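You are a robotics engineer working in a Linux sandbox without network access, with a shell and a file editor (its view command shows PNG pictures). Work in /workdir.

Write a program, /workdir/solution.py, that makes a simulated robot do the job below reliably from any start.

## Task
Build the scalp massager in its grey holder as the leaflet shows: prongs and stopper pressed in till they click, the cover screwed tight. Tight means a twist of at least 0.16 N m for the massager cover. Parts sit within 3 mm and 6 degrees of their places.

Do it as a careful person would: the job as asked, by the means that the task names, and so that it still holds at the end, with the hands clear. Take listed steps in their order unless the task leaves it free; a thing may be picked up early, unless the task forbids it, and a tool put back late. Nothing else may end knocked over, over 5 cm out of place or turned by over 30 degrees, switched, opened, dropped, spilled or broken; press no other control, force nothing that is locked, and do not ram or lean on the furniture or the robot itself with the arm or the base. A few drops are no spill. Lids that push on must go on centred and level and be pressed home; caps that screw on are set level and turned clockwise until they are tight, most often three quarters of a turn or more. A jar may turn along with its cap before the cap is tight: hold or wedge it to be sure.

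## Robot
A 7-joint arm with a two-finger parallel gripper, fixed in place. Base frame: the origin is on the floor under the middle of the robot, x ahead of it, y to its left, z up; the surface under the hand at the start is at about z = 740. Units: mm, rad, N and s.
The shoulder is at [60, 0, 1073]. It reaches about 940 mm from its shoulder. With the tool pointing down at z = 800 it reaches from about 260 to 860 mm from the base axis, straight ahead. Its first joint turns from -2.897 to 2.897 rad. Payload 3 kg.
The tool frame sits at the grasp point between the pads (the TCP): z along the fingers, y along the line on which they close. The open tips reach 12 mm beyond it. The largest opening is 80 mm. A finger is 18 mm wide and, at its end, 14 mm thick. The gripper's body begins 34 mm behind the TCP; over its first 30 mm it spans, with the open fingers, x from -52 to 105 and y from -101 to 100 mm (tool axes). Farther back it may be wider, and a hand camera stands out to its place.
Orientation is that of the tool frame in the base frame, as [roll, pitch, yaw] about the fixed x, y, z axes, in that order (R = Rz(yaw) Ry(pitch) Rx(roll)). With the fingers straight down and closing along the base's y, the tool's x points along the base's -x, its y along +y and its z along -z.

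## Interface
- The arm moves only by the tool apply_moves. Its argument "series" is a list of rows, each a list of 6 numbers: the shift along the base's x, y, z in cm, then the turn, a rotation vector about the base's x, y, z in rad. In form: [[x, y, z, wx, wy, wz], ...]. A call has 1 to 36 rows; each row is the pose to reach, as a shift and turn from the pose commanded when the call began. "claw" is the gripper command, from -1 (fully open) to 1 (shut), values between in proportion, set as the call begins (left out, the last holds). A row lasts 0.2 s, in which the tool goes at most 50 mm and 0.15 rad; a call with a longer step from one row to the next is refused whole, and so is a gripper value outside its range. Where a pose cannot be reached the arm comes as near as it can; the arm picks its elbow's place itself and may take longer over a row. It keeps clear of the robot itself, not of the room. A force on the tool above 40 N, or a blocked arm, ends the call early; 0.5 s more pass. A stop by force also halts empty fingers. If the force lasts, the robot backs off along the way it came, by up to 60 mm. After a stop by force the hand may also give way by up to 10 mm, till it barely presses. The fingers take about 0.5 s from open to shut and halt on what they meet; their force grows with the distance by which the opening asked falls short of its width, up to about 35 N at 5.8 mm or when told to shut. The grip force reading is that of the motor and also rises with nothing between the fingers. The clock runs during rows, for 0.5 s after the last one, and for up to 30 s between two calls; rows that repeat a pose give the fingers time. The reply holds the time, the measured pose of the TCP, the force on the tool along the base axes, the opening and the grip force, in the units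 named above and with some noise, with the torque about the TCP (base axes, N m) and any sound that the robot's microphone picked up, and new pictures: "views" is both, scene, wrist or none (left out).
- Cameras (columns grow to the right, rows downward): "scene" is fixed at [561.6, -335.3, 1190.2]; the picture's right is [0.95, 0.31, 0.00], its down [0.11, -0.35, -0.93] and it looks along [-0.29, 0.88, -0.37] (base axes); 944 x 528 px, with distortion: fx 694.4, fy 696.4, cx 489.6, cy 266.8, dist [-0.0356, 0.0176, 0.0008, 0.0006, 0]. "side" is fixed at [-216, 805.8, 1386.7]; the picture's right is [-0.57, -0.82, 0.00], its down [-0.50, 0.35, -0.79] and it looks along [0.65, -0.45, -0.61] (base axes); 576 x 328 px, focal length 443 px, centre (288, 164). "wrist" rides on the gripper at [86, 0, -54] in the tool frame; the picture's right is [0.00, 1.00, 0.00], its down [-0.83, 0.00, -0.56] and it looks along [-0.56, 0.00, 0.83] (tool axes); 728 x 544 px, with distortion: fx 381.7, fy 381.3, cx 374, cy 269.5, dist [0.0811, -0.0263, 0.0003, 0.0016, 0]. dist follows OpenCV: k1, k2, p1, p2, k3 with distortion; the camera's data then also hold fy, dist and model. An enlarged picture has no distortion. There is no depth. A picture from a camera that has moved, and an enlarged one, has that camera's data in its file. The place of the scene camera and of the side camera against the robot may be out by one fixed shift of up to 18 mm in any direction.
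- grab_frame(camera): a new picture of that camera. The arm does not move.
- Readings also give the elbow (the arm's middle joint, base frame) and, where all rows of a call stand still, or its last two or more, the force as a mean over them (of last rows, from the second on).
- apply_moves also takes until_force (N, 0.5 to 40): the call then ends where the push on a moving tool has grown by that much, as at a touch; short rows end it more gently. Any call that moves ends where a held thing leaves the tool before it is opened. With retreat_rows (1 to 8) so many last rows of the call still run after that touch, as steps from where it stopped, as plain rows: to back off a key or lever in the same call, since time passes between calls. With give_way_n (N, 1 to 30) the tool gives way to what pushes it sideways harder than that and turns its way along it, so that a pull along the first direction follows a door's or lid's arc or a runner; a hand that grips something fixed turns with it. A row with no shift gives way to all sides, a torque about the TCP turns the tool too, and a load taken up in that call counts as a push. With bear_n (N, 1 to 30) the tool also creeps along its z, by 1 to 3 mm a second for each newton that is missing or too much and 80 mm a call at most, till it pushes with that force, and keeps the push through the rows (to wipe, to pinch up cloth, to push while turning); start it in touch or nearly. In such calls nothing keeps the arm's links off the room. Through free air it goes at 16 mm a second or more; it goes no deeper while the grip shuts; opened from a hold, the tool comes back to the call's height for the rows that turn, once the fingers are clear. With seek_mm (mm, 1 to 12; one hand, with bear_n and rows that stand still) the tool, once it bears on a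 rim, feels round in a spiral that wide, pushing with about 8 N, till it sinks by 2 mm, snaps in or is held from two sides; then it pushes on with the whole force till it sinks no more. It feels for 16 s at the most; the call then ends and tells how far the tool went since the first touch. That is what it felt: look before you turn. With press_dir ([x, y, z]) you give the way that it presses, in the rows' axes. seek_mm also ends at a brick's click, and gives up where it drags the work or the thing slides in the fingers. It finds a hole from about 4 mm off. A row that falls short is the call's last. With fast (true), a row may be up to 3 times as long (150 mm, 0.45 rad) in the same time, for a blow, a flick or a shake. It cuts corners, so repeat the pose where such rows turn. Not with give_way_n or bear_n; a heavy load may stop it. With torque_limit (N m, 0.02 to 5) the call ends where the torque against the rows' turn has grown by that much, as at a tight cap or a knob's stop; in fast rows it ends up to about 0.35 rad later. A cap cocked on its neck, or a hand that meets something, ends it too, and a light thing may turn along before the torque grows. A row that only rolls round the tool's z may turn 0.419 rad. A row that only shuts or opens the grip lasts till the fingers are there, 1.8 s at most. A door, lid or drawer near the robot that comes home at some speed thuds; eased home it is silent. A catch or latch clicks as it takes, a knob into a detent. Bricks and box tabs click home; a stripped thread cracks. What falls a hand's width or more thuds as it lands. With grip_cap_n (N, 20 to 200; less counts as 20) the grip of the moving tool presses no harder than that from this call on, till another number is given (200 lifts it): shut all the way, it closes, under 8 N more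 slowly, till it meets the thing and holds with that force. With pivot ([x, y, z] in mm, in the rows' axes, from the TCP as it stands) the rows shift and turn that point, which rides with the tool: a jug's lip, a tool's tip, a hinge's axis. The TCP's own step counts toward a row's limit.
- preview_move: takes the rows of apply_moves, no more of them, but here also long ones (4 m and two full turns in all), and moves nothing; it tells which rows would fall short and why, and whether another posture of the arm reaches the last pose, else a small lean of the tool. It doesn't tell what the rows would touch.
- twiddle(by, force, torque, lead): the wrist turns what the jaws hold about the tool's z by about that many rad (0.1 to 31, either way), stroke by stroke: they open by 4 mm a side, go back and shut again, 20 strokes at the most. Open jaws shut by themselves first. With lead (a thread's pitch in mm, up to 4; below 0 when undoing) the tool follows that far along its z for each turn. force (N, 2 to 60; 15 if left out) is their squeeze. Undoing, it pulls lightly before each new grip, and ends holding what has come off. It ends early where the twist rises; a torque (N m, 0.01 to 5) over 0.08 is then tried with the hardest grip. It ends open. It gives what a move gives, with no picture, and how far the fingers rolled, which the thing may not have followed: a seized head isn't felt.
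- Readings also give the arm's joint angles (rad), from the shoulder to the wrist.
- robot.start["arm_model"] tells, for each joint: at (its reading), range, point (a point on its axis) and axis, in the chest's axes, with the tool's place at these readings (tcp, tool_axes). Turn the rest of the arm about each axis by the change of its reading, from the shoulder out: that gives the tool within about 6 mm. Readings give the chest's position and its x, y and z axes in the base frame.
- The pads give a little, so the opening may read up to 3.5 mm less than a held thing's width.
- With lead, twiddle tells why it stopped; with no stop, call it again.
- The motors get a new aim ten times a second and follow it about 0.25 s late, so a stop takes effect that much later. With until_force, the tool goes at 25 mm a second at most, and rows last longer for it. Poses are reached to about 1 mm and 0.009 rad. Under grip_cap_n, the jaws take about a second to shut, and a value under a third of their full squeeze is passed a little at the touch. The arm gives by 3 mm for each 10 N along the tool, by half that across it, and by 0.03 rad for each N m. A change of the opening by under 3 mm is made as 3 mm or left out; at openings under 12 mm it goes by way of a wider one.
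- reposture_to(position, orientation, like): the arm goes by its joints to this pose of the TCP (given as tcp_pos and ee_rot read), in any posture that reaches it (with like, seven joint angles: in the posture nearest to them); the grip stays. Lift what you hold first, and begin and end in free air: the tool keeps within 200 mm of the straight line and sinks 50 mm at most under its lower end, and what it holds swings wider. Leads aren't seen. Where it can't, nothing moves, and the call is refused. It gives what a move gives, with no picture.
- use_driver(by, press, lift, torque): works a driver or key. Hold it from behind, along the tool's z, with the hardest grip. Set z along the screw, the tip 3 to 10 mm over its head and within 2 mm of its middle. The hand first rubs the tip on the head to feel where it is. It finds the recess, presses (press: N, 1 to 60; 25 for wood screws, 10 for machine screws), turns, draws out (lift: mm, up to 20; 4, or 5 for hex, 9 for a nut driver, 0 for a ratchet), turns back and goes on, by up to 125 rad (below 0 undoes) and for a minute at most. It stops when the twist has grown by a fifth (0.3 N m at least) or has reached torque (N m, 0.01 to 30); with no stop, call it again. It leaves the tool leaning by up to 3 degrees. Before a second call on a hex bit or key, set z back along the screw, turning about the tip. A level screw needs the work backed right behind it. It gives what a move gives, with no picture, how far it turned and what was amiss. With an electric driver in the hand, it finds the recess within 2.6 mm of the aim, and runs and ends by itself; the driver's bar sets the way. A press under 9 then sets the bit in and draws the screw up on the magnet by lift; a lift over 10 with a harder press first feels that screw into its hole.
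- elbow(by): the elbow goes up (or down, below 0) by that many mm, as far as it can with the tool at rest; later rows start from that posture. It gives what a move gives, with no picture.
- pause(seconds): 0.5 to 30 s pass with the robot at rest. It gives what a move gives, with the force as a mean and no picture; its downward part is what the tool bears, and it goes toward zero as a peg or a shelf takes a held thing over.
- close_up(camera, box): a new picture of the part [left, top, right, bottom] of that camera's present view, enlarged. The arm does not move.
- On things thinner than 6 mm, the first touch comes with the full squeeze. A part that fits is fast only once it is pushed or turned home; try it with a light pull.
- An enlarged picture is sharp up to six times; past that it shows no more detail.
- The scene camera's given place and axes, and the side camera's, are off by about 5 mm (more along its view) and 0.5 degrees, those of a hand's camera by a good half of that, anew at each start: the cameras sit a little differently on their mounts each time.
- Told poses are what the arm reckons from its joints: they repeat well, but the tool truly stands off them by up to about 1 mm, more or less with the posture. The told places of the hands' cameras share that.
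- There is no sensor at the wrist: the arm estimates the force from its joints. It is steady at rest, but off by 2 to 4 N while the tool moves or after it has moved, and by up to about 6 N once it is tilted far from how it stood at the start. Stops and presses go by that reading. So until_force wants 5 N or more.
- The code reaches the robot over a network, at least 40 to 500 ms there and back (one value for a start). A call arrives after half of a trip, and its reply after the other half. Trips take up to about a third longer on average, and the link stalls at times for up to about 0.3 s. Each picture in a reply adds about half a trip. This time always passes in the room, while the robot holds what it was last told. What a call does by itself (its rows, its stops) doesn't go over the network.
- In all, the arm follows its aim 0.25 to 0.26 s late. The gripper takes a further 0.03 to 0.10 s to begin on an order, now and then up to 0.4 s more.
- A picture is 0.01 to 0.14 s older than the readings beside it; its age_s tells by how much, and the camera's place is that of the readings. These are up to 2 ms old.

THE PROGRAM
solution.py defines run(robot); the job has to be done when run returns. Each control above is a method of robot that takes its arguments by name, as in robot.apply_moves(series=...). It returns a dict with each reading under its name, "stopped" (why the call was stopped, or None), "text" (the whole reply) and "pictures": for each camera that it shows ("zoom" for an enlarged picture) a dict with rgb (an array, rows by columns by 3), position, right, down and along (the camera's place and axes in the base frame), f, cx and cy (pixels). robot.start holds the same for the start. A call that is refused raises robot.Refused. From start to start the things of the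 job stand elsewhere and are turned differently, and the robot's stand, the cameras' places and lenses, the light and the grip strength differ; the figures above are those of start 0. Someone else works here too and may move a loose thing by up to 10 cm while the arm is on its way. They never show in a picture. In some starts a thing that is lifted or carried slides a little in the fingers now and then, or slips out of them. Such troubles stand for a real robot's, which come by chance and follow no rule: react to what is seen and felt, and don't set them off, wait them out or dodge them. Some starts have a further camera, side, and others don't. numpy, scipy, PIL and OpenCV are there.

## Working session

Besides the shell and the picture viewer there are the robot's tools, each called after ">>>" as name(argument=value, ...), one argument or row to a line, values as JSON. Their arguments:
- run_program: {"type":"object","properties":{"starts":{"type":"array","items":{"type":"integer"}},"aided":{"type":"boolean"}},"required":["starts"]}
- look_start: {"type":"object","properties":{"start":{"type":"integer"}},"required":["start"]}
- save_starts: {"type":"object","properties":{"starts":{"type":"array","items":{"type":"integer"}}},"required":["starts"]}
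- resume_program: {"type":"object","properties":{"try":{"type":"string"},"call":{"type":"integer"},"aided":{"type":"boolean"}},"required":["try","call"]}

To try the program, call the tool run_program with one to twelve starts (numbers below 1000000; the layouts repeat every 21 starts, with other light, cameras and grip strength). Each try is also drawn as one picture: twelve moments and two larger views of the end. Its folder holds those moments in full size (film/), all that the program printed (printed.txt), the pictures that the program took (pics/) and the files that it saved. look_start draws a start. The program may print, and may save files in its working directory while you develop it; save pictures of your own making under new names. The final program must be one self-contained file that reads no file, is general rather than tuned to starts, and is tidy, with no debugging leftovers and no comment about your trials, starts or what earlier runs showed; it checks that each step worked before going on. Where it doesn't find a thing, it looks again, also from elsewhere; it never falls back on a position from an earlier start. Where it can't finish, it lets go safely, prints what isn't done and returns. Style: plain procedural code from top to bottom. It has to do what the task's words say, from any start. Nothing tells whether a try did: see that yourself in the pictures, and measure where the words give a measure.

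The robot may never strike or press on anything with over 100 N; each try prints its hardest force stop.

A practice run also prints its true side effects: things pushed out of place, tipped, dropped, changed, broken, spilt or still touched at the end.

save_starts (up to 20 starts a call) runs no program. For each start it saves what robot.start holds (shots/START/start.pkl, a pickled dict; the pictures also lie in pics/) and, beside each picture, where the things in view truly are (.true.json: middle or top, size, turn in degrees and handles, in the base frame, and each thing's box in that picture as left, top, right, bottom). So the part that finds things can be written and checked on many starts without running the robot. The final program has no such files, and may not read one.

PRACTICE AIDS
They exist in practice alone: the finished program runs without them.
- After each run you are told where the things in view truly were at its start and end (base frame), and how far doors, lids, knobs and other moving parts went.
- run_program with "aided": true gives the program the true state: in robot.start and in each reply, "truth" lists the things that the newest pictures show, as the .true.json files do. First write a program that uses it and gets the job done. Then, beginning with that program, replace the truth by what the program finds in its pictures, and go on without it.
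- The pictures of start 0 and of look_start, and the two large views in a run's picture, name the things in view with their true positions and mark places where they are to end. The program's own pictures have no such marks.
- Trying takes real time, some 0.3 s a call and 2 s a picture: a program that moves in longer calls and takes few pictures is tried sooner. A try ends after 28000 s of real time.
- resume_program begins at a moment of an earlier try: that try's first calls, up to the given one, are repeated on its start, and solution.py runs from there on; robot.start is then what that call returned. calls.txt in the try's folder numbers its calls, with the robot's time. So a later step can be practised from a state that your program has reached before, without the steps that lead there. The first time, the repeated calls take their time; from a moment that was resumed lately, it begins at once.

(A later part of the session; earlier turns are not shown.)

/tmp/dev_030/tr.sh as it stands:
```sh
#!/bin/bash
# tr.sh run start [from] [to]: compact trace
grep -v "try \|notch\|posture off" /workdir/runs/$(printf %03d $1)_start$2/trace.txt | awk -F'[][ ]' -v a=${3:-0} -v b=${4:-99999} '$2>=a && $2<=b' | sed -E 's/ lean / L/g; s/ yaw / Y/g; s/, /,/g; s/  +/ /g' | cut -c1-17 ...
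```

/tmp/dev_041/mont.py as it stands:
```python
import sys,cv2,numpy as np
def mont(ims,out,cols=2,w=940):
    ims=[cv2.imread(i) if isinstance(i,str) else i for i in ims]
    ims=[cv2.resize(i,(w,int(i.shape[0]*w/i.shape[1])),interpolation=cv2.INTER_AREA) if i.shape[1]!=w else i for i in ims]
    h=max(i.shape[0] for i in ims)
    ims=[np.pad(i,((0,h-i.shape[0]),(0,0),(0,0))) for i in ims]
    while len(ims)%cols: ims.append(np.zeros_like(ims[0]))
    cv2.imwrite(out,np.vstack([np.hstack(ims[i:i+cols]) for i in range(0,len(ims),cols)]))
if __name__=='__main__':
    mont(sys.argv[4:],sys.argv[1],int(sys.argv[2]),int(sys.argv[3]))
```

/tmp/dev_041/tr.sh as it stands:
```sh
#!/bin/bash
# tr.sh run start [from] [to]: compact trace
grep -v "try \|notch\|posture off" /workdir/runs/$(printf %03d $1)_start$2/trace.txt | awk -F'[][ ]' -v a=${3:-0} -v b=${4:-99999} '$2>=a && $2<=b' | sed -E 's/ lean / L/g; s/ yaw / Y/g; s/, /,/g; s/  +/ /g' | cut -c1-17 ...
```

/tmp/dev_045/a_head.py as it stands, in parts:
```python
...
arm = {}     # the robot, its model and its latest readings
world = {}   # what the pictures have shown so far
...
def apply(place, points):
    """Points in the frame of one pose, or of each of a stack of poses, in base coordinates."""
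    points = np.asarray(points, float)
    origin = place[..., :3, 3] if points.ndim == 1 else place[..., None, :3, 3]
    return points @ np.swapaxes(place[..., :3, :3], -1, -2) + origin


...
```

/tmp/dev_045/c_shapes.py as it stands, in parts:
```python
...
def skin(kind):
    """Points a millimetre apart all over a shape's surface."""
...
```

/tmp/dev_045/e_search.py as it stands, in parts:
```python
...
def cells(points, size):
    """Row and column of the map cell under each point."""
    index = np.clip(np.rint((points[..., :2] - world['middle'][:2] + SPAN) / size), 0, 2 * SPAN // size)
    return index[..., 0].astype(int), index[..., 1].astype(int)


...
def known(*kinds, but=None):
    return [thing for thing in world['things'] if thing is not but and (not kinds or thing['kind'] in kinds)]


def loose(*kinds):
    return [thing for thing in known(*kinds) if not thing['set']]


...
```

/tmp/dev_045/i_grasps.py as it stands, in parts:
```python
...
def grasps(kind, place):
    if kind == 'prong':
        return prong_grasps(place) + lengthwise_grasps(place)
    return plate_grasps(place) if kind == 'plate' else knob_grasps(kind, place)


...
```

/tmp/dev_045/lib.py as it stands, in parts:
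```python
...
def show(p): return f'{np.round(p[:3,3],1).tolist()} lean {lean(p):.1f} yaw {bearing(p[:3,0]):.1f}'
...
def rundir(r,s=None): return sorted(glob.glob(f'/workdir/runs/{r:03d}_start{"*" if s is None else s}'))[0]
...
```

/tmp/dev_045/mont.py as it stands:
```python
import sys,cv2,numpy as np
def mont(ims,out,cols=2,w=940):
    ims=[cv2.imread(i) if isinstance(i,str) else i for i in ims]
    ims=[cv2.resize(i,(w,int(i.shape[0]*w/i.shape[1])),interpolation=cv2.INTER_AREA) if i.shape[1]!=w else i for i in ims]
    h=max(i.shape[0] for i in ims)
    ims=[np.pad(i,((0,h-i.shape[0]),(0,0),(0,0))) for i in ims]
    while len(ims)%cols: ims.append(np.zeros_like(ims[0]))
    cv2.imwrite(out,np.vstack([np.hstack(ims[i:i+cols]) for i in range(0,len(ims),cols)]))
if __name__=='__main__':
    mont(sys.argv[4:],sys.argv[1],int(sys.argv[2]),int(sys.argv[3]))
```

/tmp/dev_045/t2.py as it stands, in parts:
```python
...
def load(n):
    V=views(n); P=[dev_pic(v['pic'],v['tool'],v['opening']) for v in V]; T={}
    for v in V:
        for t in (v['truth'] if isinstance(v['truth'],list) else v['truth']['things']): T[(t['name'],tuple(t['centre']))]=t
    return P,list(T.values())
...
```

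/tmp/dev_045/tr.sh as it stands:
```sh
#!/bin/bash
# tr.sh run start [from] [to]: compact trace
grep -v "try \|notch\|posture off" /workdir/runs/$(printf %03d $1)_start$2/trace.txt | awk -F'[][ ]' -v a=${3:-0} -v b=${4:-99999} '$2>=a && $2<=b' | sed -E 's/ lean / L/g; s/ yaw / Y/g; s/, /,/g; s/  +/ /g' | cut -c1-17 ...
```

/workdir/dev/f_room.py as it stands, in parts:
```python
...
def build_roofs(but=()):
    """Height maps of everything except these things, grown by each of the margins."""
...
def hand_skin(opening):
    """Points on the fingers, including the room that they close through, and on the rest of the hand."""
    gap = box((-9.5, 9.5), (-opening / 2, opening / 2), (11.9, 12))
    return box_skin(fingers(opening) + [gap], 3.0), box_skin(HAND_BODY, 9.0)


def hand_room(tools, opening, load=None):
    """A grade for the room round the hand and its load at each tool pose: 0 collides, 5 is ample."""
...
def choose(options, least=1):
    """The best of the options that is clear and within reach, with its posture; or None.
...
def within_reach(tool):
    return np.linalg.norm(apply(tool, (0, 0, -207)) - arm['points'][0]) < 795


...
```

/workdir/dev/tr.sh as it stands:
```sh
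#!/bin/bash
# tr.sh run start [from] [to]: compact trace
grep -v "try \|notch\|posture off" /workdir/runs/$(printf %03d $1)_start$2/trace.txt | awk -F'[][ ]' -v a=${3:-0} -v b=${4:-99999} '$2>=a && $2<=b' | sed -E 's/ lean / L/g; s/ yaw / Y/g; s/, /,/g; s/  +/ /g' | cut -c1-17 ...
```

>>> run_program(
  starts=[28,31,32,38,25,29,30,33,34,35,39,42],
)

```text
start 28: the program ran to its end; ended at 1013 s after 540 calls; force stops 0; side effects: none; picture: runs/046_start28/film.png
truly, at the start (base frame, mm): prong plate middle [126.0, 473.0, 747.0], turned 17.0 degrees; oil tank middle [254.0, 584.0, 776.0], turned -177.0 degrees; roller prong middle [396.0, 618.0, 746.0], turned 11.0 degrees; roller prong middle [487.0, 477.0, 746.0], turned 18.0 degrees; roller prong middle [325.0, 627.0, 746.0], turned -20.0 degrees; roller prong middle [554.0, 318.0, 746.0], turned -55.0 degrees; roller prong middle [561.0, 454.0, 746.0], turned 3.0 degrees; massager cover middle [538.0, 582.0, 774.0], turned -117.0 degrees; filler stopper middle [525.0, 365.0, 783.0], turned 180.0 degrees; address label middle [-25.0, 463.0, 815.0], turned 0.0 degrees; label feeder middle [-25.0, 506.0, 777.0], turned 0.0 degrees; balm tin middle [-45.0, 355.0, 750.0], turned 0.0 degrees; pink mailer right inner wall middle [-137.0, 439.0, 741.0], turned to 0.0 degrees (shut 90.0, open 0.0); pink mailer right wall top middle [-169.0, 439.0, 741.0], turned to 0.0 degrees (shut 90.0, open 0.0); pink mailer right outer wall middle [-202.0, 439.0, 741.0], turned to -0.0 degrees (shut 90.0, open 0.0); pink mailer right front ear middle [-209.0, 351.0, 741.0], turned to -0.0 degrees (shut 90.0, open 0.0)
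truly, at the end (base frame, mm): prong plate middle [381.0, 510.0, 791.0], turned -2.0 degrees; oil tank middle [381.0, 511.0, 825.0], turned 167.0 degrees; roller prong middle [364.0, 494.0, 781.0], turned -135.0 degrees; roller prong middle [365.0, 527.0, 781.0], turned -103.0 degrees; roller prong middle [398.0, 526.0, 781.0], turned -15.0 degrees; roller prong middle [397.0, 493.0, 781.0], turned 132.0 degrees; roller prong middle [381.0, 510.0, 781.0], turned -28.0 degrees; massager cover middle [381.0, 510.0, 823.0], turned -120.0 degrees; filler stopper middle [381.0, 511.0, 864.0], turned -160.0 degrees; prong block middle [441.0, 365.0, 760.0], turned 0.0 degrees; massager leaflet middle [349.0, 768.0, 873.0], turned 2.0 degrees; address label middle [-25.0, 463.0, 815.0], turned 0.0 degrees
truly, parts that move: pink mailer right inner wall turns from 90 (shut) to 0 (open) degrees: 0 at the start, 0 to 0 on the way, 0 at the end; pink mailer right wall top turns from 90 (shut) to 0 (open) degrees: 0 at the start, 0 to 0 on the way, 0 at the end; pink mailer right outer wall turns from 90 (shut) to 0 (open) degrees: -0 at the start, -0 to -0 on the way, -0 at the end; pink mailer right front ear turns from 90 (shut) to 0 (open) degrees: -0 at the start, -0 to -0 on the way, -0 at the end; pink mailer right back ear turns from 90 (shut) to 0 (open) degrees: 0 at the start, 0 to 0 on the way, 0 at the end; pink mailer right lid wing turns from 90 (shut) to 0 (open) degrees: 0 at the start, 0 to 0 on the way, 0 at the end
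place prong: the arm was stopped on its way: the held thing left the tool
place prong: the prong is no longer where it was
place prong: something near the prong has moved
place prong: the prong has slipped out of the fingers
place prong: the arm was stopped on its way: the held thing left the tool
place cover: the cover has slipped out of the fingers
The massager is built.
cpu 112 87 pics 541 calls 6 clicks

start 31: the program ran to its end; ended at 945 s after 452 calls; force stops 1, the hardest at 57 N; side effects: none; picture: runs/046_start31/film.png
truly, at the start (base frame, mm): prong plate middle [291.0, 554.0, 747.0], turned 53.0 degrees; oil tank middle [346.0, 784.0, 776.0], turned -61.0 degrees; roller prong middle [267.0, 438.0, 746.0], turned -82.0 degrees; roller prong middle [187.0, 600.0, 746.0], turned -20.0 degrees; roller prong middle [480.0, 654.0, 746.0], turned 78.0 degrees; roller prong middle [354.0, 632.0, 746.0], turned 75.0 degrees; roller prong middle [366.0, 504.0, 746.0], turned -154.0 degrees; massager cover middle [582.0, 453.0, 774.0], turned -125.0 degrees; filler stopper middle [453.0, 346.0, 783.0], turned 135.0 degrees; prong block middle [392.0, 407.0, 760.0], turned -45.0 degrees
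truly, at the end (base frame, mm): prong plate middle [452.0, 552.0, 791.0], turned -46.0 degrees; oil tank middle [452.0, 553.0, 825.0], turned -153.0 degrees; roller prong middle [452.0, 552.0, 781.0], turned -89.0 degrees; roller prong middle [475.0, 552.0, 781.0], turned 161.0 degrees; roller prong middle [429.0, 552.0, 781.0], turned -22.0 degrees; roller prong middle [453.0, 575.0, 781.0], turned -87.0 degrees; roller prong middle [452.0, 529.0, 781.0], turned -37.0 degrees; massager cover middle [452.0, 552.0, 823.0], turned -111.0 degrees; filler stopper middle [452.0, 553.0, 864.0], turned 131.0 degrees; prong block middle [392.0, 407.0, 760.0], turned -45.0 degrees; massager leaflet middle [641.0, 781.0, 873.0], turned -58.0 degrees; address label middle [133.0, 805.0, 815.0], turned -45.0 degrees
The massager is built.
cpu 68 68 pics 453 calls 6 clicks

start 32: the program ran to its end; ended at 1039 s after 460 calls; force stops 0; side effects: none; picture: runs/046_start32/film.png
truly, at the start (base frame, mm): prong plate middle [544.0, 197.0, 747.0], turned 81.0 degrees; oil tank middle [742.0, 108.0, 776.0], turned 134.0 degrees; roller prong middle [768.0, 25.0, 750.0], turned 13.0 degrees; roller prong middle [665.0, -169.0, 746.0], turned -2.0 degrees; roller prong middle [555.0, -230.0, 746.0], turned -61.0 degrees; roller prong middle [831.0, -37.0, 746.0], turned 5.0 degrees; roller prong middle [530.0, 73.0, 746.0], turned 176.0 degrees; massager cover middle [782.0, -171.0, 774.0], turned 46.0 degrees; filler stopper middle [565.0, -175.0, 783.0], turned 90.0 degrees; prong block middle [565.0, -90.0, 760.0], turned -90.0 degrees
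truly, at the end (base frame, mm): prong plate middle [711.0, -30.0, 791.0], turned 89.0 degrees; oil tank middle [711.0, -30.0, 825.0], turned 120.0 degrees; roller prong middle [694.0, -14.0, 781.0], turned -46.0 degrees; roller prong middle [727.0, -47.0, 781.0], turned 129.0 degrees; roller prong middle [694.0, -46.0, 781.0], turned -162.0 degrees; roller prong middle [727.0, -14.0, 781.0], turned -121.0 degrees; roller prong middle [711.0, -30.0, 781.0], turned -91.0 degrees; massager cover middle [711.0, -30.0, 823.0], turned 0.0 degrees; filler stopper middle [711.0, -30.0, 864.0], turned 139.0 degrees; prong block middle [566.0, -90.0, 760.0], turned -90.0 degrees; massager leaflet middle [989.0, 80.0, 873.0], turned -94.0 degrees; address label middle [663.0, 375.0, 815.0], turned -90.0 degrees
truly, parts that move: pink mailer right inner wall turns from 90 (shut) to 0 (open) degrees: 0 at the start, 0 to 0 on the way, 0 at the end; pink mailer right wall top turns from 90 (shut) to 0 (open) degrees: 0 at the start, 0 to 0 on the way, 0 at the end; pink mailer right outer wall turns from 90 (shut) to 0 (open) degrees: -0 at the start, -0 to -0 on the way, -0 at the end
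The massager is built.
cpu 65 65 pics 461 calls 6 clicks

start 38: the program ran to its end; ended at 1336 s after 616 calls; force stops 0; side effects: none; picture: runs/046_start38/film.png
truly, at the start (base frame, mm): prong plate middle [375.0, 437.0, 747.0], turned -126.0 degrees; oil tank middle [436.0, 604.0, 776.0], turned 61.0 degrees; roller prong middle [443.0, 401.0, 746.0], turned -128.0 degrees; roller prong middle [558.0, 294.0, 746.0], turned 3.0 degrees; roller prong middle [702.0, 426.0, 746.0], turned -11.0 degrees; roller prong middle [565.0, 613.0, 746.0], turned 43.0 degrees; roller prong middle [466.0, 243.0, 746.0], turned -82.0 degrees; massager cover middle [649.0, 328.0, 774.0], turned -110.0 degrees; filler stopper middle [554.0, 244.0, 783.0], turned 135.0 degrees; prong block middle [494.0, 303.0, 760.0], turned -45.0 degrees
truly, at the end (base frame, mm): prong plate middle [558.0, 446.0, 791.0], turned -47.0 degrees; oil tank middle [558.0, 446.0, 825.0], turned 47.0 degrees; roller prong middle [557.0, 423.0, 781.0], turned -65.0 degrees; roller prong middle [559.0, 469.0, 781.0], turned -71.0 degrees; roller prong middle [535.0, 447.0, 781.0], turned -33.0 degrees; roller prong middle [581.0, 445.0, 781.0], turned -138.0 degrees; roller prong middle [558.0, 446.0, 781.0], turned -113.0 degrees; massager cover middle [558.0, 446.0, 823.0], turned -102.0 degrees; filler stopper middle [558.0, 446.0, 864.0], turned 121.0 degrees; prong block middle [494.0, 303.0, 760.0], turned -45.0 degrees; massager leaflet middle [748.0, 655.0, 873.0], turned -38.0 degrees; address label middle [239.0, 699.0, 815.0], turned -45.0 degrees
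truly, parts that move: pink mailer right inner wall turns from 90 (shut) to 0 (open) degrees: 0 at the start, 0 to 0 on the way, 0 at the end; pink mailer right wall top turns from 90 (shut) to 0 (open) degrees: 0 at the start, 0 to 0 on the way, 0 at the end; pink mailer right front ear turns from 90 (shut) to 0 (open) degrees: -0 at the start, -0 to -0 on the way, -0 at the end
place prong: there is no clear way for the arm
place tank: the tank has slipped out of the fingers
The massager is built.
cpu 168 87 pics 617 calls 6 clicks

start 25: the program ran to its end; ended at 911 s after 474 calls; force stops 0; side effects: none; picture: runs/046_start25/film.png
truly, at the start (base frame, mm): prong plate middle [302.0, 546.0, 747.0], turned -156.0 degrees; oil tank middle [144.0, 701.0, 776.0], turned -91.0 degrees; roller prong middle [445.0, 451.0, 746.0], turned -74.0 degrees; roller prong middle [538.0, 535.0, 746.0], turned 133.0 degrees; roller prong middle [297.0, 670.0, 746.0], turned 138.0 degrees; roller prong middle [219.0, 652.0, 746.0], turned -47.0 degrees; roller prong middle [337.0, 735.0, 746.0], turned -115.0 degrees; massager cover middle [562.0, 708.0, 774.0], turned 92.0 degrees; filler stopper middle [591.0, 478.0, 783.0], turned 173.0 degrees; address label middle [25.0, 613.0, 815.0], turned 0.0 degrees; balm tin middle [5.0, 505.0, 750.0], turned 0.0 degrees; label feeder middle [25.0, 656.0, 777.0], turned 0.0 degrees; prong block middle [506.0, 488.0, 760.0], turned -7.0 degrees; pink mailer right inner wall middle [-87.0, 589.0, 741.0], turned to 0.0 degrees (shut 90.0, open 0.0)
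truly, at the end (base frame, mm): prong plate middle [431.0, 660.0, 791.0], turned 179.0 degrees; oil tank middle [431.0, 660.0, 825.0], turned -90.0 degrees; roller prong middle [447.0, 643.0, 781.0], turned -166.0 degrees; roller prong middle [415.0, 676.0, 781.0], turned -41.0 degrees; massager cover middle [431.0, 660.0, 823.0], turned 16.0 degrees; filler stopper middle [431.0, 660.0, 864.0], turned -133.0 degrees; prong block middle [506.0, 488.0, 760.0], turned -7.0 degrees; massager leaflet middle [353.0, 915.0, 873.0], turned 9.0 degrees; address label middle [25.0, 613.0, 815.0], turned 0.0 degrees
truly, parts that move: pink mailer right inner wall turns from 90 (shut) to 0 (open) degrees: 0 at the start, 0 to 0 on the way, 0 at the end; pink mailer right wall top turns from 90 (shut) to 0 (open) degrees: 0 at the start, 0 to 0 on the way, 0 at the end; pink mailer right back ear turns from 90 (shut) to 0 (open) degrees: 0 at the start, 0 to 0 on the way, 0 at the end; pink mailer right outer wall turns from 90 (shut) to 0 (open) degrees: -0 at the start, -0 to -0 on the way, -0 at the end
The massager is built.
cpu 75 68 pics 475 calls 6 clicks

start 29: the program ran to its end; ended at 1047 s after 534 calls; force stops 0; side effects: none; picture: runs/046_start29/film.png
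truly, at the start (base frame, mm): prong plate middle [133.0, 537.0, 747.0], turned 4.0 degrees; oil tank middle [265.0, 594.0, 776.0], turned -103.0 degrees; roller prong middle [461.0, 606.0, 746.0], turned 90.0 degrees; roller prong middle [120.0, 385.0, 746.0], turned -49.0 degrees; roller prong middle [301.0, 330.0, 746.0], turned -6.0 degrees; roller prong middle [372.0, 614.0, 746.0], turned 122.0 degrees; roller prong middle [366.0, 590.0, 746.0], turned 62.0 degrees; massager cover middle [535.0, 455.0, 774.0], turned -71.0 degrees; filler stopper middle [547.0, 355.0, 783.0], turned -176.0 degrees; address label middle [-25.0, 463.0, 815.0], turned 0.0 degrees; label feeder middle [-25.0, 506.0, 777.0], turned 0.0 degrees; balm tin middle [-45.0, 355.0, 750.0], turned 0.0 degrees; pink mailer right inner wall middle [-137.0, 439.0, 741.0], turned to 0.0 degrees (shut 90.0, open 0.0); pink mailer right wall top middle [-169.0, 439.0, 741.0], turned to 0.0 degrees (shut 90.0, open 0.0); massager leaflet middle [350.0, 787.0, 873.0], turned 9.0 degrees
truly, at the end (base frame, mm): prong plate middle [380.0, 511.0, 791.0], turned -1.0 degrees; oil tank middle [381.0, 511.0, 825.0], turned -169.0 degrees; roller prong middle [364.0, 495.0, 781.0], turned 46.0 degrees; roller prong middle [380.0, 511.0, 781.0], turned 19.0 degrees; roller prong middle [397.0, 526.0, 781.0], turned -155.0 degrees; roller prong middle [396.0, 494.0, 781.0], turned -77.0 degrees; roller prong middle [364.0, 527.0, 781.0], turned 176.0 degrees; massager cover middle [380.0, 511.0, 823.0], turned -70.0 degrees; filler stopper middle [381.0, 511.0, 864.0], turned -163.0 degrees; prong block middle [462.0, 350.0, 760.0], turned 4.0 degrees; massager leaflet middle [350.0, 787.0, 873.0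], turned 9.0 degrees; address label middle [-25.0, 463.0, 815.0], turned 0.0 degrees
truly, parts that move: pink mailer right inner wall turns from 90 (shut) to 0 (open) degrees: 0 at the start, 0 to 0 on the way, 0 at the end; pink mailer right wall top turns from 90 (shut) to 0 (open) degrees: 0 at the start, 0 to 0 on the way, 0 at the end; pink mailer right outer wall turns from 90 (shut) to 0 (open) degrees: -0 at the start, -0 to -0 on the way, -0 at the end; pink mailer right front ear turns from 90 (shut) to 0 (open) degrees: -0 at the start, -0 to -0 on the way, -0 at the end
clear holder: the prong has slipped out of the fingers
place prong: the way to the prong is not as planned
place prong: the way to the prong is not as planned
place prong: the prong has slipped out of the fingers
The massager is built.
cpu 124 83 pics 535 calls 6 clicks

start 30: the program ran to its end; ended at 901 s after 466 calls; force stops 0; side effects: none; picture: runs/046_start30/film.png
truly, at the start (base frame, mm): prong plate middle [647.0, 215.0, 747.0], turned 145.0 degrees; oil tank middle [782.0, 215.0, 776.0], turned -75.0 degrees; roller prong middle [774.0, -65.0, 746.0], turned -114.0 degrees; roller prong middle [673.0, -49.0, 746.0], turned -129.0 degrees; roller prong middle [721.0, 105.0, 746.0], turned -103.0 degrees; roller prong middle [843.0, 113.0, 746.0], turned -95.0 degrees; roller prong middle [679.0, -143.0, 746.0], turned -81.0 degrees; massager cover middle [816.0, -138.0, 774.0], turned 81.0 degrees; filler stopper middle [588.0, -125.0, 783.0], turned 84.0 degrees
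truly, at the end (base frame, mm): prong plate middle [760.0, 21.0, 791.0], turned 88.0 degrees; oil tank middle [760.0, 21.0, 825.0], turned -87.0 degrees; roller prong middle [777.0, 37.0, 781.0], turned -42.0 degrees; roller prong middle [776.0, 4.0, 781.0], turned 141.0 degrees; roller prong middle [744.0, 38.0, 781.0], turned 106.0 degrees; roller prong middle [744.0, 5.0, 781.0], turned -107.0 degrees; roller prong middle [760.0, 21.0, 781.0], turned -98.0 degrees; massager cover middle [760.0, 21.0, 823.0], turned 20.0 degrees; filler stopper middle [760.0, 21.0, 864.0], turned 80.0 degrees; prong block middle [598.0, -41.0, 760.0], turned -96.0 degrees; massager leaflet middle [1013.0, 122.0, 873.0], turned -88.0 degrees; address label middle [713.0, 425.0, 815.0], turned -90.0 degrees
truly, parts that move: pink mailer right inner wall turns from 90 (shut) to 0 (open) degrees: 0 at the start, 0 to 0 on the way, 0 at the end; pink mailer right wall top turns from 90 (shut) to 0 (open) degrees: 0 at the start, 0 to 0 on the way, 0 at the end; pink mailer right front ear turns from 90 (shut) to 0 (open) degrees: -0 at the start, -0 to -0 on the way, -0 at the end; pink mailer right back ear turns from 90 (shut) to 0 (open) degrees: 0 at the start, 0 to 0 on the way, 0 at the end
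place prong: something near the prong has moved
The massager is built.
cpu 118 73 pics 467 calls 6 clicks

start 33: the program ran to its end; ended at 3591 s after 682 calls; force stops 0; side effects: none; picture: runs/046_start33/film.png
truly, at the start (base frame, mm): prong plate middle [361.0, 376.0, 747.0], turned 106.0 degrees; oil tank middle [373.0, 511.0, 776.0], turned -87.0 degrees; roller prong middle [463.0, 610.0, 746.0], turned 47.0 degrees; roller prong middle [563.0, 635.0, 746.0], turned 32.0 degrees; roller prong middle [316.0, 630.0, 746.0], turned 103.0 degrees; roller prong middle [785.0, 435.0, 746.0], turned -9.0 degrees; roller prong middle [624.0, 582.0, 746.0], turned 84.0 degrees; massager cover middle [739.0, 529.0, 774.0], turned -147.0 degrees; filler stopper middle [700.0, 393.0, 783.0], turned -165.0 degrees; address label middle [175.0, 463.0, 815.0], turned 0.0 degrees; label feeder middle [175.0, 506.0, 777.0], turned 0.0 degrees; balm tin middle [155.0, 355.0, 750.0], turned 0.0 degrees; prong block middle [618.0, 371.0, 760.0], turned 15.0 degrees; pink mailer right inner wall middle [63.0, 439.0, 741.0], turned to 0.0 degrees (shut 90.0, open 0.0); massager leaflet middle [469.0, 781.0, 873.0], turned -3.0 degrees; pink mailer right wall top middle [31.0, 439.0, 741.0], turned to 0.0 degrees (shut 90.0, open 0.0)
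truly, at the end (base frame, mm): prong plate middle [581.0, 511.0, 791.0], turned -180.0 degrees; oil tank middle [373.0, 511.0, 776.0], turned -87.0 degrees; roller prong middle [565.0, 494.0, 781.0], turned -135.0 degrees; roller prong middle [597.0, 527.0, 781.0], turned 134.0 degrees; roller prong middle [597.0, 495.0, 781.0], turned -37.0 degrees; roller prong middle [581.0, 511.0, 781.0], turned -77.0 degrees; roller prong middle [672.0, 639.0, 746.0], turned 149.0 degrees; massager cover middle [739.0, 529.0, 774.0], turned -147.0 degrees; filler stopper middle [700.0, 393.0, 783.0], turned -165.0 degrees; prong block middle [618.0, 371.0, 760.0], turned 15.0 degrees; massager leaflet middle [469.0, 781.0, 873.0], turned -3.0 degrees
truly, parts that move: pink mailer right inner wall turns from 90 (shut) to 0 (open) degrees: 0 at the start, 0 to 0 on the way, 0 at the end; pink mailer right wall top turns from 90 (shut) to 0 (open) degrees: 0 at the start, 0 to 0 on the way, 0 at the end; pink mailer right outer wall turns from 90 (shut) to 0 (open) degrees: -0 at the start, -0 to -0 on the way, -0 at the end; pink mailer right back ear turns from 90 (shut) to 0 (open) degrees: 0 at the start, 0 to 0 on the way, 0 at the end; pink mailer right front ear turns from 90 (shut) to 0 (open) degrees: -0 at the start, -0 to -0 on the way, -0 at the end; pink mailer right lid wing turns from 90 (shut) to 0 (open) degrees: 0 at the start, 0 to 0 on the way, 0 at the end
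place prong: the arm was stopped on its way: the held thing left the tool
place prong: the prong cannot be taken where it lies
place prong: the prong cannot be taken where it lies
place prong: the prong cannot be taken where it lies
place prong: the prong cannot be taken where it lies
place prong: not to be seen: prong
place prong: not to be seen: prong
place prong: not to be seen: prong
place prong: not to be seen: prong
place prong: not to be seen: prong
place prong: not to be seen: prong
Not done: not all prongs are in; the tank is not on; the cover is not screwed tight; the stopper is not in; 4 of the 6 clicks were heard.
cpu 2364 209 pics 683 calls 4 clicks

start 34: the program ran to its end; ended at 963 s after 510 calls; force stops 0; side effects: none; picture: runs/046_start34/film.png
truly, at the start (base frame, mm): prong plate middle [567.0, -394.0, 747.0], turned -123.0 degrees; oil tank middle [665.0, -497.0, 776.0], turned -101.0 degrees; roller prong middle [484.0, -627.0, 746.0], turned -96.0 degrees; roller prong middle [423.0, -656.0, 746.0], turned 153.0 degrees; roller prong middle [537.0, -499.0, 746.0], turned 146.0 degrees; roller prong middle [353.0, -513.0, 746.0], turned 22.0 degrees; roller prong middle [515.0, -495.0, 746.0], turned -76.0 degrees; massager cover middle [511.0, -755.0, 774.0], turned 115.0 degrees; filler stopper middle [346.0, -594.0, 783.0], turned 45.0 degrees; prong block middle [407.0, -534.0, 760.0], turned -135.0 degrees; balm tin middle [742.0, -184.0, 750.0], turned -135.0 degrees; address label middle [805.0, -274.0, 815.0], turned -135.0 degrees
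truly, at the end (base frame, mm): prong plate middle [552.0, -594.0, 791.0], turned -137.0 degrees; oil tank middle [553.0, -594.0, 825.0], turned -153.0 degrees; roller prong middle [553.0, -571.0, 781.0], turned 66.0 degrees; roller prong middle [529.0, -593.0, 781.0], turned 175.0 degrees; roller prong middle [551.0, -617.0, 781.0], turned -138.0 degrees; roller prong middle [552.0, -594.0, 781.0], turned -175.0 degrees; roller prong middle [575.0, -594.0, 781.0], turned 170.0 degrees; massager cover middle [552.0, -594.0, 823.0], turned 133.0 degrees; filler stopper middle [553.0, -594.0, 864.0], turned 102.0 degrees; prong block middle [407.0, -534.0, 760.0], turned -135.0 degrees; massager leaflet middle [787.0, -752.0, 873.0], turned -141.0 degrees; address label middle [805.0, -274.0, 815.0], turned -135.0 degrees
truly, parts that move: pink mailer right inner wall turns from 90 (shut) to 0 (open) degrees: 0 at the start, 0 to 0 on the way, 0 at the end; pink mailer right wall top turns from 90 (shut) to 0 (open) degrees: 0 at the start, 0 to 0 on the way, 0 at the end; pink mailer right front ear turns from 90 (shut) to 0 (open) degrees: -0 at the start, -0 to -0 on the way, -0 at the end; pink mailer right outer wall turns from 90 (shut) to 0 (open) degrees: -0 at the start, -0 to -0 on the way, -0 at the end
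place prong: the prong cannot be brought to its place as it is held
place prong: the arm was stopped on its way: the held thing left the tool
The massager is built.
cpu 78 76 pics 511 calls 6 clicks

start 35: the program ran to its end; ended at 1063 s after 507 calls; force stops 0; side effects: none; picture: runs/046_start35/film.png
truly, at the start (base frame, mm): prong plate middle [269.0, 626.0, 747.0], turned 157.0 degrees; oil tank middle [549.0, 690.0, 776.0], turned -134.0 degrees; roller prong middle [608.0, 411.0, 746.0], turned -142.0 degrees; roller prong middle [508.0, 286.0, 746.0], turned -110.0 degrees; roller prong middle [423.0, 604.0, 746.0], turned -126.0 degrees; roller prong middle [613.0, 611.0, 746.0], turned 134.0 degrees; roller prong middle [349.0, 526.0, 746.0], turned -44.0 degrees; massager cover middle [688.0, 442.0, 774.0], turned -41.0 degrees; filler stopper middle [539.0, 346.0, 783.0], turned 133.0 degrees; balm tin middle [113.0, 742.0, 750.0], turned -45.0 degrees; address label middle [204.0, 805.0, 815.0], turned -45.0 degrees
truly, at the end (base frame, mm): prong plate middle [523.0, 552.0, 791.0], turned 133.0 degrees; oil tank middle [523.0, 553.0, 825.0], turned 105.0 degrees; roller prong middle [522.0, 529.0, 781.0], turned 0.0 degrees; roller prong middle [546.0, 552.0, 781.0], turned 157.0 degrees; roller prong middle [500.0, 553.0, 781.0], turned 133.0 degrees; roller prong middle [523.0, 575.0, 781.0], turned -92.0 degrees; roller prong middle [523.0, 552.0, 781.0], turned -91.0 degrees; massager cover middle [523.0, 552.0, 823.0], turned -58.0 degrees; filler stopper middle [523.0, 553.0, 864.0], turned 119.0 degrees; prong block middle [481.0, 407.0, 760.0], turned -47.0 degrees; massager leaflet middle [698.0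, 767.0, 873.0], turned -48.0 degrees; address label middle [204.0, 805.0, 815.0], turned -45.0 degrees
truly, parts that move: pink mailer right inner wall turns from 90 (shut) to 0 (open) degrees: 0 at the start, 0 to 0 on the way, 0 at the end; pink mailer right wall top turns from 90 (shut) to 0 (open) degrees: 0 at the start, 0 to 0 on the way, 0 at the end; pink mailer right front ear turns from 90 (shut) to 0 (open) degrees: -0 at the start, -0 to -0 on the way, -0 at the end; pink mailer right outer wall turns from 90 (shut) to 0 (open) degrees: -0 at the start, -0 to -0 on the way, -0 at the end
place prong: the arm was stopped on its way: the held thing left the tool
The massager is built.
cpu 76 71 pics 508 calls 6 clicks

start 39: the program ran to its end; ended at 830 s after 457 calls; force stops 0; side effects: none; picture: runs/046_start39/film.png
truly, at the start (base frame, mm): prong plate middle [130.0, 516.0, 747.0], turned 30.0 degrees; oil tank middle [339.0, 713.0, 776.0], turned -103.0 degrees; roller prong middle [242.0, 682.0, 746.0], turned -20.0 degrees; roller prong middle [252.0, 479.0, 746.0], turned -106.0 degrees; roller prong middle [319.0, 477.0, 746.0], turned -28.0 degrees; roller prong middle [468.0, 712.0, 746.0], turned 94.0 degrees; roller prong middle [336.0, 412.0, 746.0], turned -141.0 degrees; massager cover middle [478.0, 629.0, 774.0], turned -154.0 degrees; filler stopper middle [529.0, 474.0, 783.0], turned 172.0 degrees; address label middle [-25.0, 563.0, 815.0], turned 0.0 degrees; balm tin middle [-45.0, 455.0, 750.0], turned 0.0 degrees; label feeder middle [-25.0, 606.0, 777.0], turned 0.0 degrees; pink mailer right inner wall middle [-137.0, 539.0, 741.0], turned to 0.0 degrees (shut 90.0, open 0.0); pink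 mailer right wall top middle [-169.0, 539.0, 741.0], turned to 0.0 degrees (shut 90.0, open 0.0); pink mailer right front ear middle [-209.0, 451.0, 741.0], turned to -0.0 degrees (shut 90.0, open 0.0); pink mailer right outer wall middle [-202.0, 539.0, 741.0], turned to -0.0 degrees (shut 90.0, open 0.0)
truly, at the end (base frame, mm): prong plate middle [381.0, 610.0, 791.0], turned 178.0 degrees; oil tank middle [381.0, 610.0, 825.0], turned 164.0 degrees; roller prong middle [397.0, 626.0, 781.0], turned -142.0 degrees; roller prong middle [381.0, 610.0, 781.0], turned -45.0 degrees; roller prong middle [364.0, 594.0, 781.0], turned -156.0 degrees; roller prong middle [365.0, 627.0, 781.0], turned -47.0 degrees; roller prong middle [396.0, 593.0, 781.0], turned -14.0 degrees; massager cover middle [381.0, 610.0, 823.0], turned -54.0 degrees; filler stopper middle [381.0, 610.0, 864.0], turned 169.0 degrees; prong block middle [445.0, 486.0, 760.0], turned -8.0 degrees; massager leaflet middle [369.0, 905.0, 873.0], turned -10.0 degrees; address label middle [-25.0, 563.0, 815.0], turned 0.0 degrees
truly, parts that move: pink mailer right inner wall turns from 90 (shut) to 0 (open) degrees: 0 at the start, 0 to 0 on the way, 0 at the end; pink mailer right wall top turns from 90 (shut) to 0 (open) degrees: 0 at the start, 0 to 0 on the way, 0 at the end; pink mailer right front ear turns from 90 (shut) to 0 (open) degrees: -0 at the start, -0 to -0 on the way, -0 at the end; pink mailer right outer wall turns from 90 (shut) to 0 (open) degrees: -0 at the start, -0 to -0 on the way, -0 at the end
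place prong: the prong has slipped out of the fingers
The massager is built.
cpu 92 69 pics 458 calls 6 clicks

start 42: the program ran to its end; ended at 758 s after 432 calls; force stops 0; side effects: none; picture: runs/046_start42/film.png
truly, at the start (base frame, mm): prong plate middle [197.0, 477.0, 747.0], turned -25.0 degrees; oil tank middle [415.0, 595.0, 776.0], turned -129.0 degrees; roller prong middle [481.0, 244.0, 746.0], turned -164.0 degrees; roller prong middle [244.0, 628.0, 746.0], turned -127.0 degrees; roller prong middle [302.0, 525.0, 746.0], turned 178.0 degrees; roller prong middle [434.0, 380.0, 750.0], turned -23.0 degrees; roller prong middle [511.0, 472.0, 746.0], turned -23.0 degrees; massager cover middle [566.0, 388.0, 774.0], turned 173.0 degrees; filler stopper middle [412.0, 258.0, 783.0], turned 132.0 degrees; prong block middle [355.0, 321.0, 760.0], turned -48.0 degrees
truly, at the end (base frame, mm): prong plate middle [417.0, 446.0, 791.0], turned -47.0 degrees; oil tank middle [417.0, 446.0, 825.0], turned -179.0 degrees; roller prong middle [417.0, 446.0, 781.0], turned -37.0 degrees; roller prong middle [416.0, 423.0, 781.0], turned -63.0 degrees; roller prong middle [394.0, 447.0, 781.0], turned -137.0 degrees; roller prong middle [417.0, 469.0, 781.0], turned 168.0 degrees; roller prong middle [440.0, 445.0, 781.0], turned 4.0 degrees; massager cover middle [417.0, 446.0, 823.0], turned 159.0 degrees; filler stopper middle [417.0, 446.0, 864.0], turned -179.0 degrees; prong block middle [355.0, 321.0, 760.0], turned -48.0 degrees; massager leaflet middle [561.0, 702.0, 873.0], turned -53.0 degrees; address label middle [98.0, 699.0, 815.0], turned -45.0 degrees
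truly, parts that move: pink mailer right inner wall turns from 90 (shut) to 0 (open) degrees: 0 at the start, 0 to 0 on the way, 0 at the end; pink mailer right wall top turns from 90 (shut) to 0 (open) degrees: 0 at the start, 0 to 0 on the way, 0 at the end; pink mailer right back ear turns from 90 (shut) to 0 (open) degrees: 0 at the start, 0 to 0 on the way, 0 at the end
The massager is built.
cpu 75 66 pics 433 calls 6 clicks
```

```bash
cd /workdir; cp -r dev /tmp/dev_046; dev/tr.sh 46 31 | grep -B6 -A8 "STOP" | cut -c1-190| head -40; echo ==33; dev/tr.sh 46 33 | grep -v "refit\|hover\|reached\|grip\|held\|pressed\|SOUND" | cut -c1-170 | head -36
```

```text
[142 p29] refit plate [453.5,552.5,784.0] L0.0 Y-44.8 -> [452.5,552.0,783.3] L0.0 Y-44.7 0.9
[142 p29] refit head [475.6,552.2,788.6] L0.0 Y-44.7 -> [475.5,552.3,788.9] L0.0 Y-44.7 1.0
[142 p29] refit head [452.4,575.1,788.6] L0.0 Y-44.7 -> [452.4,575.1,788.6] L0.0 Y-44.7 0.0
[142 p29] refit head [429.4,551.9,788.6] L0.0 Y-44.7 -> [429.4,551.9,788.6] L0.0 Y-44.7 0.0
[142 p29] refit head [452.6,529.0,788.6] L0.0 Y-44.7 -> [452.6,529.0,788.6] L0.0 Y-44.7 0.0
[146 p29] SOUND ['heard: snap']
[146 p29] STOP stopped in row 21: the force on the tool passed its limit at 57 N (the [-1. -0. 3.] op 0.0 [477. 554. 817.]
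[146 p29] pressed 22 left -0.7
[149 p30] move aside prong [359.2,627.6,747.0] L83.1 Y-40.4 (-1,-14) 5 23 2.2
[153 p31] hover prong [359.2,627.6,747.0] L83.1 Y-40.4 -> [359.2,627.0,747.0] L83.1 Y-40.4 1.0
[159 p31] reached,left -0.1 off [-0.7 0.5 -0.1]
[160 p31] grip 9.9
[161 p32] held [359.2,627.0,747.0] L83.1 Y-40.4 -> [358.8,626.3,747.0] L83.1 Y-40.8 0.74
[166 p32] parked [310.7,611.7,746.9] L83.0 Y150.0 left 0.2
[170 p33] fetch prong [310.7,610.4,746.9] L83.0 Y150.0 (1,38) 5 25
==33
[8 p2] mount [-1.37,1.82,-1.8,-0.18,-0.18,-0.08] [-0.0,-0.0,-0.0]
[25 p9] mount [-1.55,2.72,-1.72,-0.05,-0.16,-0.06] [-0.0,-0.1,0.1,0.0,0.1,-0.1]
[27 p10] shove [617.2,578.9,747.0] L83.1 Y-161.6 False 1 20.8 [-33. 29. 0.] => [595.0,592.2,747.0] L83.1 Y166.1
[44 p12] shove [617.1,583.2,747.0] L83.1 Y175.5 True 2 20.0 [-17. 14. 0.] => [606.1,585.7,747.0] L83.1 Y-169.5
[63 p16] fetch plate [360.5,377.0,740.5] L0.0 Y105.3 (0,0) 5 28
[79 p19] in hand [524.7,510.3,829.8] L0.2 Y179.4 -> [524.8,511.0,829.7] L0.5 Y179.6 0.89
[84 p19] lowered plate [0. 0. 0.] left -0.1
[91 p21] fetch prong [782.1,428.0,747.0] L83.1 Y-124.7 (-1,24) 3 25
[106 p24] in hand [612.7,453.6,869.6] L0.2 Y119.7 -> [611.6,454.2,869.6] L1.2 Y119.7 1.0
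[112 p24] lowered prong [0. 0. 0.] left -0.4
[124 p26] move aside prong [466.3,603.2,747.0] L83.1 Y-68.4 (-1,0) 5 29 2.7
[141 p28] parked [370.2,393.6,746.9] L83.0 Y-90.0 left 0.2
[145 p29] fetch prong [370.5,393.2,746.9] L83.0 Y-90.0 (1,38) 5 25
[161 p32] in hand [549.1,468.0,870.0] L0.1 Y59.4 -> [548.5,468.3,870.7] L0.2 Y59.4 0.86
[165 p32] lowered prong [0. 0. 0.] left 0.5
[178 p34] move aside prong [324.9,629.8,747.0] L83.1 Y-13.3 lengthwise 5 62 5.0
[229 p52] move aside prong [276.2,603.5,747.0] L83.1 Y-160.7 (1,0) 4 25 2.0
[247 p54] parked [389.1,397.6,746.9] L83.0 Y-30.0 left -0.5
[252 p55] vanished prong [389. 398. 747.] 66 66 0.15
[252 p55] fetch prong [388.4,405.1,747.0] L83.1 Y-24.4 (1,38) 5 25
[269 p58] in hand [571.4,509.9,869.7] L0.1 Y-30.9 -> [571.2,509.6,870.8] L0.3 Y-30.9 0.89
[275 p58] lowered prong [0. 0. 0.] left 0.4
[289 p60] shove [556.6,639.4,747.0] L83.1 Y146.9 False 4 12.0 [39. 10. 0.] => [579.0,642.2,747.0] L83.1 Y106.2
[303 p62] move aside prong [601.2,634.9,747.0] L83.1 Y67.5 (-1,-28) 4 23 4.3
[324 p64] parked [425.3,359.6,746.9] L83.0 Y-150.0 left -0.2
[329 p65] fetch prong [425.2,359.3,746.9] L83.0 Y-150.0 (1,38) 5 25
[346 p68] in hand [582.5,499.8,869.9] L0.1 Y59.7 -> [582.0,500.1,870.1] L0.2 Y59.7 0.87
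[351 p68] lowered prong [0. 0. 0.] left -0.4
[362 p70] TROUBLE place_prong the prong cannot be taken where it lies
[368 p72] TROUBLE place_prong the prong cannot be taken where it lies
[374 p74] TROUBLE place_prong the prong cannot be taken where it lies
[380 p76] TROUBLE place_prong the prong cannot be taken where it lies
[431 p98] TROUBLE place_prong not to be seen: prong
[481 p120] TROUBLE place_prong not to be seen: prong
[531 p142] TROUBLE place_prong not to be seen: prong
[582 p164] TROUBLE place_prong not to be seen: prong
```

```bash
cd /workdir; cat > /tmp/u8.py <<'E'
import sys; sys.path.insert(0,'/workdir/dev')
exec(open('/workdir/dev/lib.py').read())
d=rundir(46,33); st=pickle.load(open(d+'/state.pkl','rb')); st['log']=st['log']; 
files=sorted(glob.glob(d+'/pics/*_wrist.png'),key=lambda f:int(os.path.basename(f).split('_')[0])); files=files[len(files)-len(st['log']):]
for k,l in enumerate(st['log'][:75]):
    if k>44: print(k,l['by'][-2:],[np.round(t['place'][:3,3]).tolist() for t in l['things'] if t['kind']=='prong' and not t['set']],end=' | ')
cv2.imwrite('/tmp/o.png',np.hstack([cv2.imread(files[k]) for k in (58,60)]))
E
python3 /tmp/u8.py | cut -c1-2500
```

```text
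45 ['find_missing', 'view_from_above'] [[557.0, 639.0, 747.0], [676.0, 645.0, 747.0]] | 46 ['find_missing', 'view_from_above'] [[557.0, 639.0, 747.0], [676.0, 645.0, 747.0]] | 47 ['find_missing', 'view_from_above'] [[557.0, 639.0, 747.0], [676.0, 645.0, 747.0]] | 48 ['find_missing', 'view_from_above'] [[557.0, 639.0, 747.0], [676.0, 645.0, 747.0]] | 49 ['find_missing', 'view_from_above'] [[557.0, 639.0, 747.0], [676.0, 645.0, 747.0]] | 50 ['find_missing', 'view_from_above'] [[557.0, 639.0, 747.0], [676.0, 645.0, 747.0]] | 51 ['find_missing', 'view_from_above'] [[557.0, 639.0, 747.0], [676.0, 645.0, 747.0]] | 52 ['find_missing', 'view_from_above'] [[557.0, 639.0, 747.0], [676.0, 645.0, 747.0]] | 53 ['line_up', 'look_closely'] [[557.0, 639.0, 747.0], [676.0, 645.0, 747.0], [276.0, 604.0, 747.0]] | 54 ['loosen', 'take'] [[557.0, 639.0, 747.0], [676.0, 645.0, 747.0]] | 55 ['review', 'view_from_above'] [[557.0, 639.0, 747.0], [676.0, 645.0, 747.0], [389.0, 398.0, 747.0]] | 56 ['line_up', 'look_closely'] [[557.0, 639.0, 747.0], [676.0, 645.0, 747.0], [388.0, 405.0, 747.0]] | 57 ['fetch', 'take'] [[557.0, 639.0, 747.0], [676.0, 645.0, 747.0]] | 58 ['place_prong', 'carry_to'] [[557.0, 639.0, 747.0], [676.0, 645.0, 747.0]] | 59 ['inspect_plate', 'hover_over'] [[557.0, 639.0, 747.0], [676.0, 645.0, 747.0]] | 60 ['review', 'view_from_above'] [[557.0, 639.0, 747.0], [676.0, 645.0, 747.0]] | 61 ['line_up', 'look_closely'] [[557.0, 639.0, 747.0], [676.0, 645.0, 747.0]] | 62 ['review', 'view_from_above'] [[676.0, 645.0, 747.0]] | 63 ['line_up', 'look_closely'] [[676.0, 645.0, 747.0], [601.0, 635.0, 747.0]] | 64 ['loosen', 'take'] [[676.0, 645.0, 747.0]] | 65 ['review', 'view_from_above'] [[676.0, 645.0, 747.0], [425.0, 359.0, 747.0]] | 66 ['line_up', 'look_closely'] [[676.0, 645.0, 747.0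], [425.0, 359.0, 747.0]] | 67 ['fetch', 'take'] [[676.0, 645.0, 747.0]] | 68 ['place_prong', 'carry_to'] [[676.0, 645.0, 747.0]] | 69 ['inspect_plate', 'hover_over'] [[676.0, 645.0, 747.0]] | 70 ['review', 'view_from_above'] [[676.0, 645.0, 747.0]] | 71 ['inspect_plate', 'hover_over'] [] | 72 ['review', 'view_from_above'] [] | 73 ['inspect_plate', 'hover_over'] [] | 74 ['review', 'view_from_above'] [] | 
```

View /tmp/o.png

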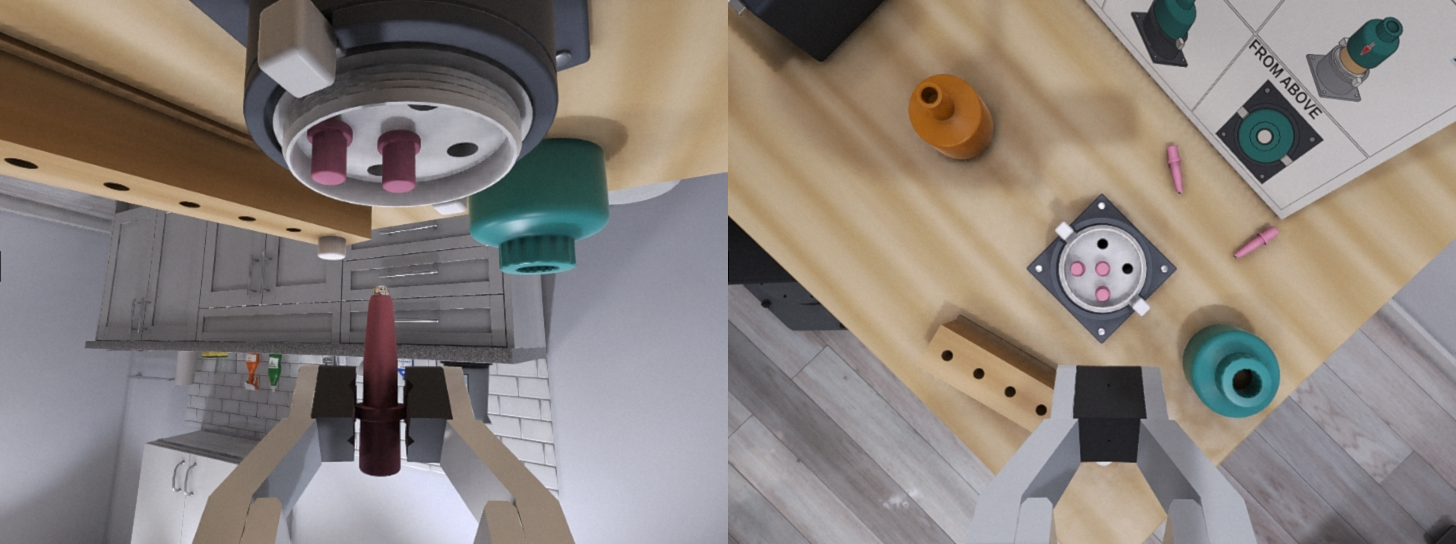

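```bash
cd /workdir; dev/tr.sh 46 33 20 62 | cut -c1-170; cat > /tmp/u9.py <<'E'
import sys; sys.path.insert(0,'/workdir/dev')
exec(open('/workdir/dev/lib.py').read())
def state(r,s,k):
    st=pickle.load(open(rundir(r,s)+'/state.pkl','rb')); arm.update(st['arm']); world.clear(); world.update(st['world']); l=st['log'][k]
    world['things']=l['things']; arm.update(joints=l['joints'],tool=l['tool'],opening=l['opening'],failed=[],refused=[],mistaken=[],missed=[],load=l['load'])
def roofpic(extra=()):
    h=world['roofs'][...,0]; im=cv2.applyColorMap(np.clip((h-700)/200*255,0,255).astype(np.uint8),cv2.COLORMAP_JET)
    im[np.kron(world['table'],np.ones((2,2)))[:-1,:-1]==0]//=2
    for pts,c in extra:
        for u in np.array(cells(pts,1)).T: im[tuple(u)]=c
    return im
E
cat > /tmp/u10.py <<'E'
exec(open('/tmp/u9.py').read())
state(46,33,70)
for t in known(): print(t['kind'],show(t['place']))
p=loose('prong')[0]
for but in ([p],[p]+known('cover'),[p]+known('leaflet'),[p]+known('leaflet','cover')):
    build_roofs(but=but)
    G=[g for g in grasps('prong',p['place']) if within_reach(g['route'][-1])]
    gr=np.array([hand_room(g['route'][-1][None],g['opening'])[0] for g in G]); b=choose(G); print(len(G),np.bincount(gr),b and b['family'])
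build_roofs(but=[p]); g=G[0]
cv2.imwrite('/tmp/o.png',cv2.resize(roofpic([(apply(p['place'],skin('prong')),255),(apply(g['route'][-1],hand_skin(25)[1]),(255,0,255))])[250:800,250:800],None,fx=1.5,fy=1.5))
E
python3 /tmp/u10.py
```

```text
[25 p9] mount [-1.55,2.72,-1.72,-0.05,-0.16,-0.06] [-0.0,-0.1,0.1,0.0,0.1,-0.1]
[27 p10] shove [617.2,578.9,747.0] L83.1 Y-161.6 False 1 20.8 [-33. 29. 0.] => [595.0,592.2,747.0] L83.1 Y166.1
[32 p11] hover prong [617.2,578.9,747.0] L83.1 Y-161.6 -> [616.8,578.6,747.0] L83.1 Y-161.4 0.93
[38 p11] reached,left 0.3 off [ 0.1 0. -0.3]
[44 p12] shove [617.1,583.2,747.0] L83.1 Y175.5 True 2 20.0 [-17. 14. 0.] => [606.1,585.7,747.0] L83.1 Y-169.5
[48 p13] hover prong [617.1,583.2,747.0] L83.1 Y175.5 -> [615.7,583.7,747.0] L83.1 Y176.2 1.0
[53 p13] reached,left -0.5 off [0. 1. 0.2]
holder [580.0, 509.9, 740.0] lean 0.0 yaw -0.3
leaflet [465.6, 687.8, 740.0] lean 27.0 yaw -3.0
block [600.6, 366.9, 739.7] lean 0.0 yaw 14.4
cover [739.4, 528.3, 739.4] lean 0.0 yaw -0.3
tank [372.9, 511.5, 740.2] lean 0.0 yaw -0.0
stopper [700.9, 393.0, 779.7] lean 0.0 yaw -0.5
prong [675.7, 645.2, 747.0] lean 83.1 yaw 79.7
plate [581.5, 510.9, 784.0] lean 0.0 yaw -179.9
prong [580.9, 510.0, 788.5] lean 0.0 yaw 179.4
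prong [564.0, 494.1, 789.0] lean 0.0 yaw 179.5
prong [596.6, 494.0, 789.5] lean 0.0 yaw 179.7
prong [597.8, 527.1, 788.8] lean 0.0 yaw -179.9
108 [106   0   2] None
108 [96  3  2  4  3] None
108 [104   0   3   1] None
108 [93  3  2  4  6] None
```

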